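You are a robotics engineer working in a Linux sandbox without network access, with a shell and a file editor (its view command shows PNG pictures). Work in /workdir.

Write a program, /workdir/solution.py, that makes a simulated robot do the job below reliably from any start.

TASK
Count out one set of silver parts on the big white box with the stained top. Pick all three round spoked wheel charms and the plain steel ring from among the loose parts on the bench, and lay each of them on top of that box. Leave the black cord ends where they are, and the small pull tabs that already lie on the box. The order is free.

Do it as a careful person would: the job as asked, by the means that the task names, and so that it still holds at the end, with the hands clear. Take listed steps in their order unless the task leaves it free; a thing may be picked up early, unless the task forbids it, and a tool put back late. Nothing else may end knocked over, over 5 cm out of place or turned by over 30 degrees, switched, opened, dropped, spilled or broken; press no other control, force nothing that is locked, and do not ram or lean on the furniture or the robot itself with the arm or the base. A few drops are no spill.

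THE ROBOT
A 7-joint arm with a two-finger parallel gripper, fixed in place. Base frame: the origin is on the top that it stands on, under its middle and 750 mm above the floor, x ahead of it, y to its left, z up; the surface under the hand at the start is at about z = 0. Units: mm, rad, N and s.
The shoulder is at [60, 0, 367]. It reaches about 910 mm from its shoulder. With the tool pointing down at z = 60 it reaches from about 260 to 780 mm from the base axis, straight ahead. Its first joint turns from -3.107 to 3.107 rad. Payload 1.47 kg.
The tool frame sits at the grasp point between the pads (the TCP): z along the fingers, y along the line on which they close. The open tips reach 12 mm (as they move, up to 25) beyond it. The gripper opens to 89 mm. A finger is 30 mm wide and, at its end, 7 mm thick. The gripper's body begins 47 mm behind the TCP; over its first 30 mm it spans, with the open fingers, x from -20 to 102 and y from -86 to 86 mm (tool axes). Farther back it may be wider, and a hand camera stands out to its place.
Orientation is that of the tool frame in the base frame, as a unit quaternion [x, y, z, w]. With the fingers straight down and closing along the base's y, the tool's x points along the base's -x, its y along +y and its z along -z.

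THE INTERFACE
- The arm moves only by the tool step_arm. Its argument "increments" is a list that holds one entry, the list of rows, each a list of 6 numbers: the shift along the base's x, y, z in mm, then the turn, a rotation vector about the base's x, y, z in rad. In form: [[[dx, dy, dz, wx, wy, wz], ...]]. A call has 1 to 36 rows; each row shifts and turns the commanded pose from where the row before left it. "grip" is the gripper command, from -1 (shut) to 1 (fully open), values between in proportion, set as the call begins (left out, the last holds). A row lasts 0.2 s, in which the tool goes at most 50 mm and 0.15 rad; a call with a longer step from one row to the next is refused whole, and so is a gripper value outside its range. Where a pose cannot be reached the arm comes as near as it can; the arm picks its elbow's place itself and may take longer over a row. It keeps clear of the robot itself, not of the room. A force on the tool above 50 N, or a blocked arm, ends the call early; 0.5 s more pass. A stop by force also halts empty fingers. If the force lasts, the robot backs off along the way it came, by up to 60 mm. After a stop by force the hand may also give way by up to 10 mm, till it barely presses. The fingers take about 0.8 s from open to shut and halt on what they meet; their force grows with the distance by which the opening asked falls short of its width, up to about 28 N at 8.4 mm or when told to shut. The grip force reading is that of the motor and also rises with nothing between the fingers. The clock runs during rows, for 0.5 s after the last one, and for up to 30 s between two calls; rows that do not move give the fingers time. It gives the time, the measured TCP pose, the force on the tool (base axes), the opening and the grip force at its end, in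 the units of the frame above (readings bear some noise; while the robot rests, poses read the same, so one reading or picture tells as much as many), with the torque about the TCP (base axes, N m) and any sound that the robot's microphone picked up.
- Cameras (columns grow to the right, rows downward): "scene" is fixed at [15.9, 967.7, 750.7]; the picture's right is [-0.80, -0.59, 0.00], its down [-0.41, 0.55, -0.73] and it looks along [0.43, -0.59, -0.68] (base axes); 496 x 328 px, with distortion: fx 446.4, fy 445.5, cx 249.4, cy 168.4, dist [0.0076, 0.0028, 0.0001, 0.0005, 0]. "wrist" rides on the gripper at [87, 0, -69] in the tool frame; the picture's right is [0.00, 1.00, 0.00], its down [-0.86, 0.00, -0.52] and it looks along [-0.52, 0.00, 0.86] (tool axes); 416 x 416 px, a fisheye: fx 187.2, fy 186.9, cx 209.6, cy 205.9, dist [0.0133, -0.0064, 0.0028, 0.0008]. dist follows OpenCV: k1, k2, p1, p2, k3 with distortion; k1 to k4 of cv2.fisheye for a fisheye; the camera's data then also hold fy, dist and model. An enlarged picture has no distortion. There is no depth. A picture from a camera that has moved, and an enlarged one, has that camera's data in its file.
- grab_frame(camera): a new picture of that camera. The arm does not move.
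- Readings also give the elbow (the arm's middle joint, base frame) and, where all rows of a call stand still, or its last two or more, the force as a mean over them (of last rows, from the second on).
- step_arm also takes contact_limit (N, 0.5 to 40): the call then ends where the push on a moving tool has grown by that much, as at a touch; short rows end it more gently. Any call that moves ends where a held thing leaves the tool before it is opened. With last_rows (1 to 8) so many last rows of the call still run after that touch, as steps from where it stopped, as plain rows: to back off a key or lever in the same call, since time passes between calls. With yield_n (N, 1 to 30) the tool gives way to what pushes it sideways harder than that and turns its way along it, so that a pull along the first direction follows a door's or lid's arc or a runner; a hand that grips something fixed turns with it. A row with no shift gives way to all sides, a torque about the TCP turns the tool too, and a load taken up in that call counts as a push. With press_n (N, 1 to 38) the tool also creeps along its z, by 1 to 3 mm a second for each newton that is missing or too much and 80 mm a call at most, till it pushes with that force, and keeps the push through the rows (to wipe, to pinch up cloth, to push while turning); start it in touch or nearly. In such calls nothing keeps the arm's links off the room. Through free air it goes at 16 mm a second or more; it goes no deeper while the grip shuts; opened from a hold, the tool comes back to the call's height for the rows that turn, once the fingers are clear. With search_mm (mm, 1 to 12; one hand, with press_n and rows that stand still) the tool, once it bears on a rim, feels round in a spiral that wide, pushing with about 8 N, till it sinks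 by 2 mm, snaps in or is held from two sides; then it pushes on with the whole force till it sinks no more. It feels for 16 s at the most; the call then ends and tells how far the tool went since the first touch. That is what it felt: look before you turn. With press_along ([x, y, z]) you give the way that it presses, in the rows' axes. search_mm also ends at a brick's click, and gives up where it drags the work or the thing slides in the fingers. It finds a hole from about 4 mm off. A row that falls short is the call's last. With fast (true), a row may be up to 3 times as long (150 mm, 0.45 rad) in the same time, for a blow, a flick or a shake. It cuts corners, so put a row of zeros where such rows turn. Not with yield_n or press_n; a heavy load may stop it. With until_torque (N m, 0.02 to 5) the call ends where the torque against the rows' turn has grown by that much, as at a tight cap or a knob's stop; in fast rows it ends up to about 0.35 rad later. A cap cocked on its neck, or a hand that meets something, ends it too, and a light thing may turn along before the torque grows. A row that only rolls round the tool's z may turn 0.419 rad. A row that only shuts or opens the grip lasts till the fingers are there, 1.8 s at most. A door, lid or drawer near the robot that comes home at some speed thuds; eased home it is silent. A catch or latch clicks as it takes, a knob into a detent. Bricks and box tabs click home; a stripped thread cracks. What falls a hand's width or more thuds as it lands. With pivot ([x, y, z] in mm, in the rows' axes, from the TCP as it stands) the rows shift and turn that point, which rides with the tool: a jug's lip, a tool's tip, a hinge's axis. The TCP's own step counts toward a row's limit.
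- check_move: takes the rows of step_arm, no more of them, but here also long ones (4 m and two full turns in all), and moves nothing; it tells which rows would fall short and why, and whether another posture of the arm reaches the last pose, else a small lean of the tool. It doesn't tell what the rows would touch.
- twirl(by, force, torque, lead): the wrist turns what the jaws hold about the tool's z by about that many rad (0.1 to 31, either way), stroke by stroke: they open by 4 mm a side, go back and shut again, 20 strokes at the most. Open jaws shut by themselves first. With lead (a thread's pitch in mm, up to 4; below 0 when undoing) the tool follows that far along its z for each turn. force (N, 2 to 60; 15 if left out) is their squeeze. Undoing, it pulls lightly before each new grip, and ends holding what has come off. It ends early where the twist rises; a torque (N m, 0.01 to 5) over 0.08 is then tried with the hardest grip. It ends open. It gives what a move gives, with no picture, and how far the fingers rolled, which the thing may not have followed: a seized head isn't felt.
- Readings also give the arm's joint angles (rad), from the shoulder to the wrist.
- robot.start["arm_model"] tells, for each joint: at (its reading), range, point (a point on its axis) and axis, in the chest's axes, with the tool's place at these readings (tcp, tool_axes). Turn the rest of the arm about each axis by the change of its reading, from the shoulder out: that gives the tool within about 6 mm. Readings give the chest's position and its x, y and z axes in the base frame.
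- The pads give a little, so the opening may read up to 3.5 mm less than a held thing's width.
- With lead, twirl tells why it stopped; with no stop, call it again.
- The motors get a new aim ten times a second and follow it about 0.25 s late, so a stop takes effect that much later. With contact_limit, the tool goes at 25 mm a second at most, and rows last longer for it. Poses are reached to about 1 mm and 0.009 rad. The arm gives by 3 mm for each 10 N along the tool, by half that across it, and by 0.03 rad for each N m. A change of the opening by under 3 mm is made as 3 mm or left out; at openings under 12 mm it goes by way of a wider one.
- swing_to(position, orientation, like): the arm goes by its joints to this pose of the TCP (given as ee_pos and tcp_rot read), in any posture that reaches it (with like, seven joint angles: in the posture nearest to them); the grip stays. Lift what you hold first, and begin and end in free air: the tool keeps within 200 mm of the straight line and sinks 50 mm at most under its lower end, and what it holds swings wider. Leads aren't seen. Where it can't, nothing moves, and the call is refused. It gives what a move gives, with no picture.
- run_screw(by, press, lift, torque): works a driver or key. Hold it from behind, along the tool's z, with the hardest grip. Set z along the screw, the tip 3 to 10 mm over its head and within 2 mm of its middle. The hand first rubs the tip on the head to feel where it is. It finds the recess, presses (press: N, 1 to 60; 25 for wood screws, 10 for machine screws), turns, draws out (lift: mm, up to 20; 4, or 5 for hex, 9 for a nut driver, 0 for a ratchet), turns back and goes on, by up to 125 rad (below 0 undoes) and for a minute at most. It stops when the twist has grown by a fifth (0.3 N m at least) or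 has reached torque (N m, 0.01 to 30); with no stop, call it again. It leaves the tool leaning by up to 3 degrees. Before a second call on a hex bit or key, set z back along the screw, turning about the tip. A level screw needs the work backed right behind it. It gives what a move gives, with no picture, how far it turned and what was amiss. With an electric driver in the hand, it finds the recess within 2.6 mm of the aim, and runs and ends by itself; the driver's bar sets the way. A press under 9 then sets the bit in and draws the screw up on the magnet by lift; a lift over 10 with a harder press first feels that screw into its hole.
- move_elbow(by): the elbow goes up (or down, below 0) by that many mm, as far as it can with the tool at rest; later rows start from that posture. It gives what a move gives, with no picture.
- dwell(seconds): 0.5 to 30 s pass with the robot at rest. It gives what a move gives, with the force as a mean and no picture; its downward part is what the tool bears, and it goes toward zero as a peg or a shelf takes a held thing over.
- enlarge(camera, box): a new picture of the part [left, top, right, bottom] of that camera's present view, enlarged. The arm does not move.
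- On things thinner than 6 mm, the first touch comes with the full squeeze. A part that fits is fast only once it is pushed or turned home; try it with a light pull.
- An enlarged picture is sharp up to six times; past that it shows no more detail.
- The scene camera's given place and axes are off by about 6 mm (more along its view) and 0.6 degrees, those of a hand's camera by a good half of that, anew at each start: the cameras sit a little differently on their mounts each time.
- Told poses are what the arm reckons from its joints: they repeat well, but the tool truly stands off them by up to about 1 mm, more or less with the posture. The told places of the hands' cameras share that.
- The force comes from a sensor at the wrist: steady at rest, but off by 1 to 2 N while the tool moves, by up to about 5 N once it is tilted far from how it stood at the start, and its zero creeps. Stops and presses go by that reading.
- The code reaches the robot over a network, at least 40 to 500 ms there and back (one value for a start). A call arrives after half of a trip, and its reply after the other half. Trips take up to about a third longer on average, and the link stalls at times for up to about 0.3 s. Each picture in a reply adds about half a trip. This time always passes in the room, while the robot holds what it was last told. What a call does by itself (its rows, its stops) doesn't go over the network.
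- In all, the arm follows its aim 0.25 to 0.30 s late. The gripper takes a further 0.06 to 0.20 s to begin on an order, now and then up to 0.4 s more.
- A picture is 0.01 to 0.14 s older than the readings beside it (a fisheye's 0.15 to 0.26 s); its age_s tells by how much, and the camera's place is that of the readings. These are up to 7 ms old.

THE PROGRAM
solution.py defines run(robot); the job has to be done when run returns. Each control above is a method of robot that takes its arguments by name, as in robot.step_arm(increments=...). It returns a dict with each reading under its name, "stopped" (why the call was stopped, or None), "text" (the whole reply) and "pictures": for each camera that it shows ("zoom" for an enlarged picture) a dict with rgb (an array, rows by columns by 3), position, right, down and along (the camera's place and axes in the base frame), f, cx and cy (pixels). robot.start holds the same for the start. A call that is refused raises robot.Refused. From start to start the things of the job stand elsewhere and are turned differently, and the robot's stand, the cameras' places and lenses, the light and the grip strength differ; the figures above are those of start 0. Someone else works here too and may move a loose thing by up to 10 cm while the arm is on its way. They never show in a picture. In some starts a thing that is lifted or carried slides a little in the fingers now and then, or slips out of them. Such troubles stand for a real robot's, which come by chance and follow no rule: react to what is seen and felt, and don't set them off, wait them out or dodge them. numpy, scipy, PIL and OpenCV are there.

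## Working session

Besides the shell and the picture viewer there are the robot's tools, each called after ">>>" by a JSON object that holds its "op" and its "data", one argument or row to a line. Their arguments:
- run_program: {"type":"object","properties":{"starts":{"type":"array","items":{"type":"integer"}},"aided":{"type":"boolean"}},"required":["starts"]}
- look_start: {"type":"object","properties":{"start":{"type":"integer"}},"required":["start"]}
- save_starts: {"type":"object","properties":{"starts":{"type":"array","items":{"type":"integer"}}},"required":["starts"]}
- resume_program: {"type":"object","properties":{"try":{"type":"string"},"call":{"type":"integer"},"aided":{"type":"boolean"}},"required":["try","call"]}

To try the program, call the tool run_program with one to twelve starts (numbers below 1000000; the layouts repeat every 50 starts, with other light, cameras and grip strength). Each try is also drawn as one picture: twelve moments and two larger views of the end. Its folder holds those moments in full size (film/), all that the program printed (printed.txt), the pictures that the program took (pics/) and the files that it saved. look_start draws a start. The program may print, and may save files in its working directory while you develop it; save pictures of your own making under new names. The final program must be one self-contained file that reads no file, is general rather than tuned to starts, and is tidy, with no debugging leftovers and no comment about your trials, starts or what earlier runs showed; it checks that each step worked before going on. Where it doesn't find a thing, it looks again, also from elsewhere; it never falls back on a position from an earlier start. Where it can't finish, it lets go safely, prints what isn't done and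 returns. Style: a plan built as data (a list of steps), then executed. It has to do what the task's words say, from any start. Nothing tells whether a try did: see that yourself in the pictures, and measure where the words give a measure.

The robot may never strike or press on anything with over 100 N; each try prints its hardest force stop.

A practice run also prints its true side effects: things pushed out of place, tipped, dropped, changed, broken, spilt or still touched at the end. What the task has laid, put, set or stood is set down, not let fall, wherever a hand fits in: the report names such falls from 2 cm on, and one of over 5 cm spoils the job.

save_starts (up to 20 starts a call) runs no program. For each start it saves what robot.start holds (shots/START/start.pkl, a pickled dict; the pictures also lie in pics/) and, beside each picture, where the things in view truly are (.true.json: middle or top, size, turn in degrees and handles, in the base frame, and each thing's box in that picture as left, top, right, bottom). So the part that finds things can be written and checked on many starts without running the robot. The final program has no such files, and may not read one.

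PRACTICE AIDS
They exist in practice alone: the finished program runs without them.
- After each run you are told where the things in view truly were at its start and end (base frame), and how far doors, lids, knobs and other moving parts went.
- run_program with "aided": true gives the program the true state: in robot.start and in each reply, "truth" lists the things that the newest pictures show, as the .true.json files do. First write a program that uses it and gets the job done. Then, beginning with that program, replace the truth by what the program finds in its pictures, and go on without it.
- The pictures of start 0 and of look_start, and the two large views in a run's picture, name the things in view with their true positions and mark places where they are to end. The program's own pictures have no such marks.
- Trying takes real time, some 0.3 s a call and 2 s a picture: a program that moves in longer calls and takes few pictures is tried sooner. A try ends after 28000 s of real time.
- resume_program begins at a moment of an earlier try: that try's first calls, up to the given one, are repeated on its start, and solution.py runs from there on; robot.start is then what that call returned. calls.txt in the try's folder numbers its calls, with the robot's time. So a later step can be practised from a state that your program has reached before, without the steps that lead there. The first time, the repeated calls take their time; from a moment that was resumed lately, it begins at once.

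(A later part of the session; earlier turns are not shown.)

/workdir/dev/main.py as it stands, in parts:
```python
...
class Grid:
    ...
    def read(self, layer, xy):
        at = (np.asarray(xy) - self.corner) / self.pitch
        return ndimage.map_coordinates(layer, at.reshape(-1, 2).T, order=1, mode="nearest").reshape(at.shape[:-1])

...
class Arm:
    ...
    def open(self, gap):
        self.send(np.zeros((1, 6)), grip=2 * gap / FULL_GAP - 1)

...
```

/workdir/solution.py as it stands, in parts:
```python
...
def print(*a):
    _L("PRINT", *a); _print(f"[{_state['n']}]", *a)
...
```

>>> {"op": "run_program", "data": {
  "starts": [335,336,337,338,339,440,441,442,443,444,445,446]
}}

```text
start 335: the program ran to its end; ended at 272 s after 164 calls; force stops 0; side effects: none; picture: runs/055_start335/film.png
truly, at the start (base frame, mm): wheel charm middle [415.0, 275.0, 2.0], turned 47.0 degrees; white counting box top top [671.0, 651.0, 90.0], turned -93.0 degrees; wheel charm middle [389.0, 387.0, 2.0], turned -42.0 degrees; wheel charm middle [329.0, 521.0, 2.0], turned 80.0 degrees; steel ring middle [353.0, 470.0, 2.0], turned 87.0 degrees; zip pull tab middle [585.0, 266.0, 14.0], turned 9.0 degrees; cord end middle [579.0, 279.0, 9.0], turned 44.0 degrees; zip pull tab middle [609.0, 276.0, 16.0], turned -115.0 degrees; long zip puller middle [560.0, 341.0, 17.0], turned 2.0 degrees; cord end middle [599.0, 281.0, 9.0], turned -36.0 degrees; zip pull tab middle [593.0, 331.0, 16.0], turned 10.0 degrees; zip pull tab middle [602.0, 322.0, 13.0], turned 28.0 degrees; teardrop zip puller middle [611.0, 314.0, 12.0], turned 80.0 degrees; small glue bottle middle [590.0, 113.0, 9.0], turned -109.0 degrees; zip pull tab middle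 [574.0, 365.0, 16.0], turned -25.0 degrees; zip pull tab middle [643.0, 283.0, 15.0], turned 39.0 degrees
truly, at the end (base frame, mm): wheel charm middle [627.0, 568.0, 92.0], turned 63.0 degrees; white counting box top top [671.0, 651.0, 90.0], turned -93.0 degrees; wheel charm middle [590.0, 640.0, 92.0], turned -42.0 degrees; wheel charm middle [587.0, 599.0, 92.0], turned 83.0 degrees; steel ring middle [582.0, 566.0, 92.0], turned 58.0 degrees; cord end middle [270.0, 400.0, 5.0], turned -50.0 degrees; long zip puller middle [560.0, 341.0, 17.0], turned 2.0 degrees; cord end middle [569.0, 287.0, 9.0], turned 36.0 degrees; cord end middle [575.0, 261.0, 9.0], turned -50.0 degrees; cord end middle [570.0, 317.0, 9.0], turned -89.0 degrees; cord end middle [574.0, 303.0, 9.0], turned 24.0 degrees; zip pull tab middle [585.0, 266.0, 14.0], turned 9.0 degrees; cord end middle [579.0, 279.0, 9.0], turned 44.0 degrees; zip pull tab middle [582.0, 317.0, 15.0], turned -137.0 degrees; zip pull tab middle [556.0, 382.0, 11.0], turned -162.0 degrees; cord end middle [566.0, 354.0, 9.0], turned -4.0 degrees
[164] steel ring: 1 of 1 on the box
[164] wheel charm: 3 of 3 on the box
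calls 164 clock 272.3 slides 1

start 336: the program ran to its end; ended at 335 s after 196 calls; force stops 0; side effects: none; picture: runs/055_start336/film.png
truly, at the start (base frame, mm): wheel charm middle [286.0, 293.0, 2.0], turned 69.0 degrees; white counting box top top [723.0, 340.0, 90.0], turned -138.0 degrees; wheel charm middle [329.0, 454.0, 2.0], turned -79.0 degrees; wheel charm middle [326.0, 351.0, 2.0], turned 125.0 degrees; steel ring middle [263.0, 222.0, 2.0], turned 176.0 degrees; zip pull tab middle [538.0, -6.0, 14.0], turned -117.0 degrees; zip pull tab middle [533.0, 25.0, 18.0], turned 75.0 degrees; zip pull tab middle [549.0, -4.0, 16.0], turned 169.0 degrees; cord end middle [501.0, 3.0, 9.0], turned -131.0 degrees; zip pull tab middle [525.0, 23.0, 14.0], turned -104.0 degrees; cord end middle [531.0, -36.0, 9.0], turned -26.0 degrees; cord end middle [518.0, -1.0, 9.0], turned -121.0 degrees; cord end middle [487.0, 18.0, 9.0], turned -95.0 degrees; cord end middle [546.0, -35.0, 9.0], turned -64.0 degrees; cord end middle [472.0, 24.0, 9.0], turned -18.0 degrees; zip pull tab middle [543.0, 37.0, 18.0], turned -86.0 degrees
truly, at the end (base frame, mm): wheel charm middle [697.0, 318.0, 92.0], turned 84.0 degrees; white counting box top top [723.0, 340.0, 90.0], turned -138.0 degrees; wheel charm middle [647.0, 379.0, 92.0], turned -78.0 degrees; wheel charm middle [613.0, 351.0, 92.0], turned 125.0 degrees; steel ring middle [586.0, 326.0, 92.0], turned 176.0 degrees; open parts carton middle [526.0, 135.0, 72.0], turned -135.0 degrees; zip pull tab middle [414.0, 118.0, 16.0], turned -160.0 degrees; zip pull tab middle [423.0, 166.0, 15.0], turned 178.0 degrees; zip pull tab middle [441.0, 168.0, 16.0], turned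 -35.0 degrees; zip pull tab middle [426.0, 118.0, 15.0], turned 119.0 degrees; zip pull tab middle [389.0, 128.0, 14.0], turned -36.0 degrees; long zip puller middle [425.0, 199.0, 17.0], turned -43.0 degrees; long zip puller middle [461.0, 173.0, 18.0], turned -20.0 degrees; zip pull tab middle [441.0, 155.0, 13.0], turned -17.0 degrees; teardrop zip puller middle [442.0, 144.0, 12.0], turned 35.0 degrees; zip pull tab middle [414.0, 199.0, 14.0], turned 19.0 degrees
[196] steel ring: 1 of 1 on the box
[196] wheel charm: 3 of 3 on the box
calls 196 clock 335.4 slides 1

start 337: the program ran to its end; ended at 248 s after 152 calls; force stops 0; side effects: none; picture: runs/055_start337/film.png
truly, at the start (base frame, mm): wheel charm middle [322.0, 519.0, 2.0], turned 127.0 degrees; white counting box top top [671.0, 651.0, 90.0], turned -93.0 degrees; wheel charm middle [329.0, 275.0, 2.0], turned -132.0 degrees; wheel charm middle [418.0, 459.0, 2.0], turned -13.0 degrees; steel ring middle [416.0, 556.0, 2.0], turned -10.0 degrees; cord end middle [270.0, 400.0, 5.0], turned -50.0 degrees; cord end middle [545.0, 298.0, 9.0], turned 29.0 degrees; cord end middle [549.0, 312.0, 9.0], turned 11.0 degrees; cord end middle [555.0, 289.0, 9.0], turned 52.0 degrees; cord end middle [538.0, 371.0, 9.0], turned 84.0 degrees; cord end middle [569.0, 287.0, 9.0], turned 36.0 degrees; long zip puller middle [560.0, 341.0, 17.0], turned 2.0 degrees; cord end middle [550.0, 363.0, 9.0], turned 72.0 degrees; cord end middle [579.0, 279.0, 9.0], turned 44.0 degrees; zip pull tab middle [585.0, 266.0, 14.0], turned 9.0 degrees; zip pull tab middle [582.0, 317.0, 15.0], turned -137.0 degrees
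truly, at the end (base frame, mm): wheel charm middle [627.0, 582.0, 92.0], turned 133.0 degrees; white counting box top top [671.0, 651.0, 90.0], turned -93.0 degrees; wheel charm middle [594.0, 663.0, 92.0], turned -129.0 degrees; wheel charm middle [592.0, 618.0, 92.0], turned -98.0 degrees; steel ring middle [583.0, 581.0, 92.0], turned -11.0 degrees; cord end middle [270.0, 400.0, 5.0], turned -50.0 degrees; cord end middle [545.0, 298.0, 9.0], turned 29.0 degrees; cord end middle [549.0, 312.0, 9.0], turned 11.0 degrees; cord end middle [555.0, 289.0, 9.0], turned 52.0 degrees; cord end middle [538.0, 371.0, 9.0], turned 84.0 degrees; long zip puller middle [560.0, 341.0, 17.0], turned 2.0 degrees; cord end middle [569.0, 287.0, 9.0], turned 36.0 degrees; cord end middle [550.0, 363.0, 9.0], turned 72.0 degrees; cord end middle [575.0, 261.0, 9.0], turned -50.0 degrees; cord end middle [570.0, 317.0, 9.0], turned -89.0 degrees; cord end middle [574.0, 303.0, 9.0], turned 24.0 degrees
[152] steel ring: 1 of 1 on the box
[152] wheel charm: 3 of 3 on the box
calls 152 clock 247.6 slides 0

start 338: the program ran to its end; ended at 316 s after 184 calls; force stops 0; side effects: none; picture: runs/055_start338/film.png
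truly, at the start (base frame, mm): wheel charm middle [336.0, 350.0, 2.0], turned 168.0 degrees; white counting box top top [688.0, 375.0, 90.0], turned -138.0 degrees; wheel charm middle [319.0, 459.0, 2.0], turned -31.0 degrees; wheel charm middle [435.0, 459.0, 2.0], turned -164.0 degrees; steel ring middle [254.0, 390.0, 2.0], turned -135.0 degrees; cord end middle [226.0, 481.0, 5.0], turned -95.0 degrees; cord end middle [396.0, 495.0, 5.0], turned -135.0 degrees; cord end middle [395.0, 271.0, 9.0], turned 39.0 degrees; cord end middle [416.0, 282.0, 9.0], turned 32.0 degrees; cord end middle [428.0, 297.0, 9.0], turned -20.0 degrees; cord end middle [398.0, 257.0, 9.0], turned 27.0 degrees; cord end middle [361.0, 221.0, 9.0], turned -34.0 degrees; zip pull tab middle [416.0, 266.0, 11.0], turned 153.0 degrees; long zip puller middle [390.0, 234.0, 17.0], turned -43.0 degrees; cord end middle [446.0, 291.0, 9.0], turned -75.0 degrees; zip pull tab middle [416.0, 241.0, 16.0], turned -70.0 degrees
truly, at the end (base frame, mm): wheel charm middle [610.0, 345.0, 92.0], turned 112.0 degrees; white counting box top top [688.0, 375.0, 90.0], turned -138.0 degrees; wheel charm middle [609.0, 411.0, 92.0], turned -143.0 degrees; wheel charm middle [576.0, 381.0, 92.0], turned 121.0 degrees; steel ring middle [547.0, 361.0, 92.0], turned -136.0 degrees; open parts carton middle [491.0, 170.0, 72.0], turned -135.0 degrees; zip pull tab middle [406.0, 204.0, 16.0], turned -35.0 degrees; zip pull tab middle [388.0, 201.0, 15.0], turned 178.0 degrees; long zip puller middle [426.0, 208.0, 18.0], turned -20.0 degrees; long zip puller middle [390.0, 234.0, 17.0], turned -43.0 degrees; zip pull tab middle [378.0, 154.0, 16.0], turned -160.0 degrees; zip pull tab middle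 [406.0, 191.0, 13.0], turned -17.0 degrees; zip pull tab middle [391.0, 154.0, 15.0], turned 119.0 degrees; zip pull tab middle [433.0, 181.0, 15.0], turned -78.0 degrees; zip pull tab middle [379.0, 235.0, 14.0], turned 19.0 degrees; teardrop zip puller middle [406.0, 179.0, 12.0], turned 35.0 degrees
[82] lay wheel charm 1 of 3 on the box: stopped in row 10: the held thing left the tool; the commanded pose is now the measured one
[184] steel ring: 1 of 1 on the box
[184] wheel charm: 3 of 3 on the box
calls 184 clock 316.0 slides 1

start 339: the program ran to its end; ended at 252 s after 140 calls; force stops 0; side effects: none; picture: runs/055_start339/film.png
truly, at the start (base frame, mm): wheel charm middle [389.0, 342.0, 2.0], turned -59.0 degrees; white counting box top top [723.0, 340.0, 90.0], turned -138.0 degrees; wheel charm middle [541.0, 503.0, 2.0], turned 177.0 degrees; wheel charm middle [407.0, 508.0, 2.0], turned -41.0 degrees; steel ring middle [458.0, 544.0, 2.0], turned 109.0 degrees; open parts carton middle [526.0, 134.0, 72.0], turned -135.0 degrees; long zip puller middle [425.0, 199.0, 17.0], turned -43.0 degrees; zip pull tab middle [617.0, 276.0, 91.0], turned -65.0 degrees; zip pull tab middle [452.0, 206.0, 16.0], turned -70.0 degrees; long zip puller middle [461.0, 173.0, 18.0], turned -20.0 degrees; zip pull tab middle [441.0, 168.0, 16.0], turned -35.0 degrees; zip pull tab middle [414.0, 199.0, 14.0], turned 19.0 degrees; teardrop zip puller middle [463.0, 207.0, 14.0], turned 167.0 degrees; zip pull tab middle [423.0, 166.0, 15.0], turned 178.0 degrees; long zip puller middle [474.0, 180.0, 14.0], turned -107.0 degrees; zip pull tab middle [488.0, 222.0, 16.0], turned 125.0 degrees
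truly, at the end (base frame, mm): wheel charm middle [666.0, 371.0, 92.0], turned -149.0 degrees; white counting box top top [723.0, 340.0, 90.0], turned -138.0 degrees; wheel charm middle [607.0, 343.0, 92.0], turned 176.0 degrees; wheel charm middle [687.0, 329.0, 92.0], turned 20.0 degrees; steel ring middle [631.0, 374.0, 92.0], turned 107.0 degrees; open parts carton middle [526.0, 134.0, 72.0], turned -135.0 degrees; zip pull tab middle [414.0, 118.0, 16.0], turned -160.0 degrees; zip pull tab middle [423.0, 166.0, 15.0], turned 178.0 degrees; zip pull tab middle [441.0, 168.0, 16.0], turned -35.0 degrees; zip pull tab middle [426.0, 118.0, 15.0], turned 119.0 degrees; zip pull tab middle [389.0, 128.0, 14.0], turned -36.0 degrees; long zip puller middle [425.0, 199.0, 17.0], turned -43.0 degrees; long zip puller middle [461.0, 173.0, 18.0], turned -20.0 degrees; zip pull tab middle [442.0, 155.0, 13.0], turned -17.0 degrees; teardrop zip puller middle [442.0, 144.0, 12.0], turned 35.0 degrees; zip pull tab middle [414.0, 199.0, 14.0], turned 19.0 degrees
[140] steel ring: 1 of 1 on the box
[140] wheel charm: 3 of 3 on the box
calls 140 clock 252.2 slides 0

start 440: the program ran to its end; ended at 286 s after 159 calls; force stops 0; side effects: none; picture: runs/055_start440/film.png
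truly, at the start (base frame, mm): wheel charm middle [373.0, 313.0, 2.0], turned -76.0 degrees; white counting box top top [723.0, 340.0, 90.0], turned -138.0 degrees; wheel charm middle [469.0, 487.0, 2.0], turned 152.0 degrees; wheel charm middle [289.0, 407.0, 2.0], turned -138.0 degrees; steel ring middle [283.0, 342.0, 2.0], turned -68.0 degrees; zip pull tab middle [617.0, 276.0, 91.0], turned -65.0 degrees; cord end middle [431.0, 460.0, 5.0], turned -135.0 degrees; zip pull tab middle [505.0, 260.0, 14.0], turned 97.0 degrees; zip pull tab middle [452.0, 206.0, 16.0], turned -70.0 degrees; long zip puller middle [425.0, 199.0, 17.0], turned -43.0 degrees; zip pull tab middle [488.0, 222.0, 16.0], turned 125.0 degrees; teardrop zip puller middle [463.0, 207.0, 14.0], turned 167.0 degrees; zip pull tab middle [523.0, 238.0, 14.0], turned -169.0 degrees; zip pull tab middle [524.0, 222.0, 13.0], turned 174.0 degrees; zip pull tab middle [441.0, 168.0, 16.0], turned -35.0 degrees; zip pull tab middle [543.0, 232.0, 16.0], turned 85.0 degrees
truly, at the end (base frame, mm): wheel charm middle [687.0, 336.0, 92.0], turned -152.0 degrees; white counting box top top [723.0, 340.0, 90.0], turned -138.0 degrees; wheel charm middle [615.0, 355.0, 92.0], turned 152.0 degrees; wheel charm middle [649.0, 383.0, 92.0], turned -77.0 degrees; steel ring middle [584.0, 332.0, 92.0], turned -68.0 degrees; open parts carton middle [526.0, 135.0, 72.0], turned -135.0 degrees; zip pull tab middle [414.0, 118.0, 16.0], turned -160.0 degrees; zip pull tab middle [423.0, 166.0, 15.0], turned 178.0 degrees; zip pull tab middle [441.0, 168.0, 16.0], turned -35.0 degrees; zip pull tab middle [426.0, 118.0, 15.0], turned 119.0 degrees; zip pull tab middle [389.0, 128.0, 14.0], turned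 -36.0 degrees; long zip puller middle [425.0, 199.0, 17.0], turned -43.0 degrees; long zip puller middle [461.0, 173.0, 18.0], turned -20.0 degrees; zip pull tab middle [441.0, 155.0, 13.0], turned -17.0 degrees; teardrop zip puller middle [442.0, 144.0, 12.0], turned 35.0 degrees; zip pull tab middle [414.0, 199.0, 14.0], turned 19.0 degrees
[159] steel ring: 1 of 1 on the box
[159] wheel charm: 3 of 3 on the box
calls 159 clock 285.9 slides 1

start 441: the program ran to its end; ended at 304 s after 176 calls; force stops 0; side effects: none; picture: runs/055_start441/film.png
truly, at the start (base frame, mm): wheel charm middle [288.0, 315.0, 2.0], turned 117.0 degrees; white counting box top top [723.0, 340.0, 90.0], turned -138.0 degrees; wheel charm middle [492.0, 422.0, 2.0], turned -115.0 degrees; wheel charm middle [365.0, 510.0, 2.0], turned 58.0 degrees; steel ring middle [546.0, 551.0, 2.0], turned 99.0 degrees; zip pull tab middle [617.0, 276.0, 91.0], turned -65.0 degrees; long zip puller middle [425.0, 199.0, 17.0], turned -43.0 degrees; zip pull tab middle [452.0, 206.0, 16.0], turned -70.0 degrees; cord end middle [431.0, 460.0, 5.0], turned -135.0 degrees; zip pull tab middle [488.0, 222.0, 16.0], turned 125.0 degrees; teardrop zip puller middle [463.0, 207.0, 14.0], turned 167.0 degrees; zip pull tab middle [489.0, 234.0, 9.0], turned 145.0 degrees; cord end middle [438.0, 204.0, 9.0], turned -49.0 degrees; cord end middle [397.0, 186.0, 9.0], turned -34.0 degrees; zip pull tab middle [523.0, 238.0, 14.0], turned -169.0 degrees; cord end middle [506.0, 226.0, 9.0], turned -90.0 degrees
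truly, at the end (base frame, mm): wheel charm middle [690.0, 317.0, 92.0], turned 102.0 degrees; white counting box top top [723.0, 340.0, 90.0], turned -138.0 degrees; wheel charm middle [590.0, 325.0, 92.0], turned -160.0 degrees; wheel charm middle [662.0, 378.0, 92.0], turned 59.0 degrees; steel ring middle [628.0, 369.0, 92.0], turned 93.0 degrees; open parts carton middle [526.0, 135.0, 72.0], turned -135.0 degrees; zip pull tab middle [414.0, 118.0, 16.0], turned -160.0 degrees; zip pull tab middle [423.0, 166.0, 15.0], turned 178.0 degrees; zip pull tab middle [441.0, 168.0, 16.0], turned -35.0 degrees; zip pull tab middle [426.0, 118.0, 15.0], turned 119.0 degrees; zip pull tab middle [389.0, 128.0, 14.0], turned -36.0 degrees; long zip puller middle [425.0, 199.0, 17.0], turned -43.0 degrees; long zip puller middle [461.0, 173.0, 18.0], turned -20.0 degrees; zip pull tab middle [441.0, 155.0, 13.0], turned -17.0 degrees; teardrop zip puller middle [442.0, 144.0, 12.0], turned 35.0 degrees; zip pull tab middle [414.0, 199.0, 14.0], turned 19.0 degrees
[176] steel ring: 1 of 1 on the box
[176] wheel charm: 3 of 3 on the box
calls 176 clock 304.4 slides 2

start 442: the program ran to its end; ended at 337 s after 175 calls; force stops 0; side effects: none; picture: runs/055_start442/film.png
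truly, at the start (base frame, mm): wheel charm middle [300.0, 351.0, 2.0], turned -69.0 degrees; white counting box top top [688.0, 305.0, 90.0], turned -138.0 degrees; wheel charm middle [360.0, 467.0, 2.0], turned -135.0 degrees; wheel charm middle [290.0, 218.0, 2.0], turned -171.0 degrees; steel ring middle [419.0, 383.0, 2.0], turned -87.0 degrees; cord end middle [226.0, 410.0, 5.0], turned -95.0 degrees; cord end middle [396.0, 424.0, 5.0], turned -135.0 degrees; long zip puller middle [390.0, 164.0, 17.0], turned -43.0 degrees; cord end middle [361.0, 150.0, 9.0], turned -34.0 degrees; zip pull tab middle [416.0, 171.0, 16.0], turned -70.0 degrees; cord end middle [348.0, 144.0, 9.0], turned -16.0 degrees; cord end middle [349.0, 131.0, 9.0], turned 7.0 degrees
truly, at the end (base frame, mm): wheel charm middle [615.0, 349.0, 92.0], turned -75.0 degrees; white counting box top top [688.0, 305.0, 90.0], turned -138.0 degrees; wheel charm middle [584.0, 321.0, 92.0], turned -89.0 degrees; wheel charm middle [647.0, 304.0, 92.0], turned 137.0 degrees; steel ring middle [550.0, 297.0, 92.0], turned -28.0 degrees; open parts carton middle [491.0, 99.0, 72.0], turned -135.0 degrees; long zip puller middle [426.0, 137.0, 18.0], turned -20.0 degrees; zip pull tab middle [406.0, 133.0, 16.0], turned -35.0 degrees; long zip puller middle [390.0, 164.0, 17.0], turned -43.0 degrees; zip pull tab middle [416.0, 171.0, 16.0], turned -70.0 degrees; zip pull tab middle [388.0, 131.0, 15.0], turned 178.0 degrees; zip pull tab middle [433.0, 110.0, 15.0], turned -78.0 degrees; long zip puller middle [439.0, 145.0, 14.0], turned -107.0 degrees; zip pull tab middle [406.0, 120.0, 13.0], turned -17.0 degrees; teardrop zip puller middle [428.0, 172.0, 14.0], turned 167.0 degrees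; zip pull tab middle [453.0, 112.0, 16.0], turned -13.0 degrees
[175] steel ring: 1 of 1 on the box
[175] wheel charm: 3 of 3 on the box
calls 175 clock 337.3 slides 2

start 443: the program ran to its end; ended at 350 s after 200 calls; force stops 0; side effects: none; picture: runs/055_start443/film.png
truly, at the start (base frame, mm): wheel charm middle [453.0, 245.0, 2.0], turned -180.0 degrees; white counting box top top [671.0, 651.0, 90.0], turned -93.0 degrees; wheel charm middle [413.0, 402.0, 2.0], turned -6.0 degrees; wheel charm middle [301.0, 284.0, 2.0], turned -114.0 degrees; steel ring middle [319.0, 531.0, 2.0], turned 6.0 degrees; zip pull tab middle [609.0, 276.0, 16.0], turned -115.0 degrees; small glue bottle middle [590.0, 113.0, 9.0], turned -109.0 degrees; long zip puller middle [560.0, 341.0, 17.0], turned 2.0 degrees; zip pull tab middle [618.0, 285.0, 15.0], turned 164.0 degrees; zip pull tab middle [593.0, 331.0, 16.0], turned 10.0 degrees; teardrop zip puller middle [611.0, 314.0, 12.0], turned 80.0 degrees; cord end middle [637.0, 261.0, 9.0], turned -66.0 degrees; zip pull tab middle [643.0, 283.0, 15.0], turned 39.0 degrees; long zip puller middle [604.0, 348.0, 18.0], turned 25.0 degrees; zip pull tab middle [630.0, 312.0, 10.0], turned -1.0 degrees; zip pull tab middle [628.0, 334.0, 15.0], turned -33.0 degrees
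truly, at the end (base frame, mm): wheel charm middle [653.0, 629.0, 92.0], turned -169.0 degrees; white counting box top top [671.0, 651.0, 90.0], turned -93.0 degrees; wheel charm middle [591.0, 605.0, 92.0], turned -96.0 degrees; wheel charm middle [597.0, 645.0, 92.0], turned -124.0 degrees; steel ring middle [585.0, 570.0, 92.0], turned 6.0 degrees; cord end middle [270.0, 400.0, 5.0], turned -50.0 degrees; long zip puller middle [560.0, 341.0, 17.0], turned 2.0 degrees; cord end middle [570.0, 317.0, 9.0], turned -89.0 degrees; zip pull tab middle [556.0, 382.0, 11.0], turned -162.0 degrees; cord end middle [574.0, 303.0, 9.0], turned 24.0 degrees; cord end middle [566.0, 354.0, 9.0], turned -4.0 degrees; zip pull tab middle [582.0, 317.0, 15.0], turned -137.0 degrees; cord end middle [579.0, 279.0, 9.0], turned 44.0 degrees; zip pull tab middle [585.0, 266.0, 14.0], turned 9.0 degrees; zip pull tab middle [574.0, 365.0, 16.0], turned -25.0 degrees; cord end middle [380.0, 530.0, 5.0], turned -90.0 degrees
[160] lay wheel charm 3 of 3 on the box: stopped in row 6: the held thing left the tool; the commanded pose is now the measured one
[200] steel ring: 1 of 1 on the box
[200] wheel charm: 3 of 3 on the box
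calls 200 clock 349.7 slides 1

start 444: the program ran to its end; ended at 282 s after 166 calls; force stops 0; side effects: none; picture: runs/055_start444/film.png
truly, at the start (base frame, mm): wheel charm middle [312.0, 327.0, 2.0], turned -1.0 degrees; white counting box top top [671.0, 651.0, 90.0], turned -93.0 degrees; wheel charm middle [390.0, 307.0, 2.0], turned 111.0 degrees; wheel charm middle [316.0, 502.0, 2.0], turned -22.0 degrees; steel ring middle [364.0, 388.0, 2.0], turned 65.0 degrees; small glue bottle middle [590.0, 113.0, 9.0], turned -109.0 degrees; cord end middle [270.0, 400.0, 5.0], turned -50.0 degrees; zip pull tab middle [609.0, 276.0, 16.0], turned -115.0 degrees; zip pull tab middle [618.0, 285.0, 15.0], turned 164.0 degrees; zip pull tab middle [643.0, 283.0, 15.0], turned 39.0 degrees
truly, at the end (base frame, mm): wheel charm middle [623.0, 568.0, 92.0], turned 3.0 degrees; white counting box top top [671.0, 651.0, 90.0], turned -93.0 degrees; wheel charm middle [592.0, 656.0, 92.0], turned 113.0 degrees; wheel charm middle [590.0, 615.0, 92.0], turned -22.0 degrees; steel ring middle [583.0, 581.0, 92.0], turned 64.0 degrees; cord end middle [270.0, 400.0, 5.0], turned -50.0 degrees; long zip puller middle [560.0, 341.0, 17.0], turned 2.0 degrees; cord end middle [569.0, 287.0, 9.0], turned 36.0 degrees; cord end middle [575.0, 261.0, 9.0], turned -50.0 degrees; cord end middle [570.0, 317.0, 9.0], turned -89.0 degrees; cord end middle [574.0, 303.0, 9.0], turned 24.0 degrees; zip pull tab middle [585.0, 266.0, 14.0], turned 9.0 degrees; cord end middle [579.0, 279.0, 9.0], turned 44.0 degrees; zip pull tab middle [582.0, 317.0, 15.0], turned -137.0 degrees; zip pull tab middle [556.0, 382.0, 11.0], turned -162.0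 degrees; cord end middle [566.0, 354.0, 9.0], turned -4.0 degrees
[166] steel ring: 1 of 1 on the box
[166] wheel charm: 3 of 3 on the box
calls 166 clock 282.4 slides 1

start 445: the program ran to its end; ended at 275 s after 152 calls; force stops 0; side effects: none; picture: runs/055_start445/film.png
truly, at the start (base frame, mm): wheel charm middle [306.0, 329.0, 2.0], turned 76.0 degrees; white counting box top top [671.0, 651.0, 90.0], turned -93.0 degrees; wheel charm middle [373.0, 308.0, 2.0], turned -91.0 degrees; wheel charm middle [332.0, 248.0, 2.0], turned 68.0 degrees; steel ring middle [344.0, 477.0, 2.0], turned 130.0 degrees; cord end middle [270.0, 400.0, 5.0], turned -50.0 degrees; cord end middle [380.0, 530.0, 5.0], turned -90.0 degrees
truly, at the end (base frame, mm): wheel charm middle [592.0, 654.0, 92.0], turned 78.0 degrees; white counting box top top [671.0, 651.0, 90.0], turned -93.0 degrees; wheel charm middle [590.0, 615.0, 92.0], turned -94.0 degrees; wheel charm middle [629.0, 583.0, 92.0], turned 61.0 degrees; steel ring middle [582.0, 580.0, 92.0], turned 129.0 degrees; cord end middle [270.0, 400.0, 5.0], turned -50.0 degrees; long zip puller middle [560.0, 341.0, 17.0], turned 2.0 degrees; cord end middle [569.0, 287.0, 9.0], turned 36.0 degrees; cord end middle [575.0, 261.0, 9.0], turned -50.0 degrees; cord end middle [570.0, 317.0, 9.0], turned -89.0 degrees; cord end middle [574.0, 303.0, 9.0], turned 24.0 degrees; zip pull tab middle [585.0, 266.0, 14.0], turned 9.0 degrees; cord end middle [579.0, 279.0, 9.0], turned 44.0 degrees; zip pull tab middle [582.0, 317.0, 15.0], turned -137.0 degrees; zip pull tab middle [556.0, 382.0, 11.0], turned -162.0 degrees; cord end middle [566.0, 354.0, 9.0], turned -4.0 degrees
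[152] steel ring: 1 of 1 on the box
[152] wheel charm: 3 of 3 on the box
calls 152 clock 275.2 slides 0

start 446: the program ran to its end; ended at 301 s after 170 calls; force stops 0; side effects: none; picture: runs/055_start446/film.png
truly, at the start (base frame, mm): wheel charm middle [442.0, -25.0, 2.0], turned -26.0 degrees; white counting box top top [935.0, -14.0, 90.0], turned -138.0 degrees; wheel charm middle [436.0, -114.0, 2.0], turned 25.0 degrees; wheel charm middle [693.0, 117.0, 2.0], turned -132.0 degrees; steel ring middle [783.0, 171.0, 2.0], turned -90.0 degrees; cord end middle [474.0, 92.0, 5.0], turned -95.0 degrees; cord end middle [643.0, 106.0, 5.0], turned -135.0 degrees; zip pull tab middle [736.0, -131.0, 13.0], turned 174.0 degrees; zip pull tab middle [680.0, -208.0, 15.0], turned -78.0 degrees; zip pull tab middle [701.0, -206.0, 16.0], turned -13.0 degrees; zip pull tab middle [829.0, -77.0, 91.0], turned -65.0 degrees; zip pull tab middle [701.0, -220.0, 14.0], turned -81.0 degrees; open parts carton middle [738.0, -219.0, 72.0], turned -135.0 degrees; zip pull tab middle [655.0, -255.0, 15.0], turned -6.0 degrees; cord end middle [635.0, -265.0, 9.0], turned -111.0 degrees; zip pull tab middle [669.0, -257.0, 14.0], turned -50.0 degrees
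truly, at the end (base frame, mm): wheel charm middle [886.0, -26.0, 92.0], turned -38.0 degrees; white counting box top top [935.0, -14.0, 90.0], turned -138.0 degrees; wheel charm middle [850.0, -46.0, 92.0], turned 27.0 degrees; wheel charm middle [844.0, 12.0, 92.0], turned -134.0 degrees; steel ring middle [816.0, -9.0, 92.0], turned -87.0 degrees; cord end middle [474.0, 92.0, 5.0], turned -95.0 degrees; long zip puller middle [638.0, -155.0, 17.0], turned -43.0 degrees; cord end middle [606.0, -199.0, 9.0], turned -9.0 degrees; zip pull tab middle [663.0, -123.0, 11.0], turned 153.0 degrees; cord end middle [627.0, -179.0, 9.0], turned -134.0 degrees; cord end middle [651.0, -150.0, 9.0], turned -49.0 degrees; cord end middle [620.0, -192.0, 9.0], turned -21.0 degrees; zip pull tab middle [636.0, -187.0, 15.0], turned 178.0 degrees; cord end middle [591.0, -222.0, 9.0], turned -95.0 degrees; teardrop zip puller middle [644.0, -166.0, 10.0], turned 4.0 degrees; zip pull tab middle [664.0, -148.0, 16.0], turned -70.0 degrees
[170] steel ring: 1 of 1 on the box
[170] wheel charm: 3 of 3 on the box
calls 170 clock 301.4 slides 1
```

```bash
cd /workdir; cp dev/main.py solution.py; python3 - <<'E'
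import ast,re
s=open('solution.py').read(); t=ast.parse(s)
print('lines',s.count('\n'),'longest',max(map(len,s.splitlines())))
defs=set()
for n in ast.walk(t):
    if isinstance(n,(ast.FunctionDef,ast.ClassDef)): defs.add(n.name)
    if isinstance(n,(ast.Import,ast.ImportFrom)): defs|={a.asname or a.name for a in n.names}
for n in t.body:
    if isinstance(n,ast.Assign): defs|={x.id for tg in n.targets for x in ast.walk(tg) if isinstance(x,ast.Name)}
print('unused',[d for d in defs if len(re.findall(r'\b'+d+r'\b',s))<2 and not d.startswith('__')])
for f in ast.walk(t):
    if isinstance(f,ast.FunctionDef):
        st={x.id for x in ast.walk(f) if isinstance(x,ast.Name) and isinstance(x.ctx,ast.Store)}|{a.arg for a in f.args.args}
        ld={x.id for x in ast.walk(f) if isinstance(x,ast.Name) and isinstance(x.ctx,ast.Load)}
        u=st-ld-{'_','self'}
        if u: print(f.name,u)
print(re.findall(r'.*(?:truth|\bopen\(\"|pickle|TODO|debug|trial).*',s))
E
grep -n "print(" solution.py; md5sum solution.py
```

```text
lines 1187 longest 120
unused []
[]
1174:                print(f"{step.name}: {setback}")
1182:            print("Not done:", step.name)
1187:        print(f"{kind}: {laid} of {count} on the box" + ("" if laid == count else " - the job is not done"))
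a9b24a1651f2e14981d1a344022c46e1  solution.py
```

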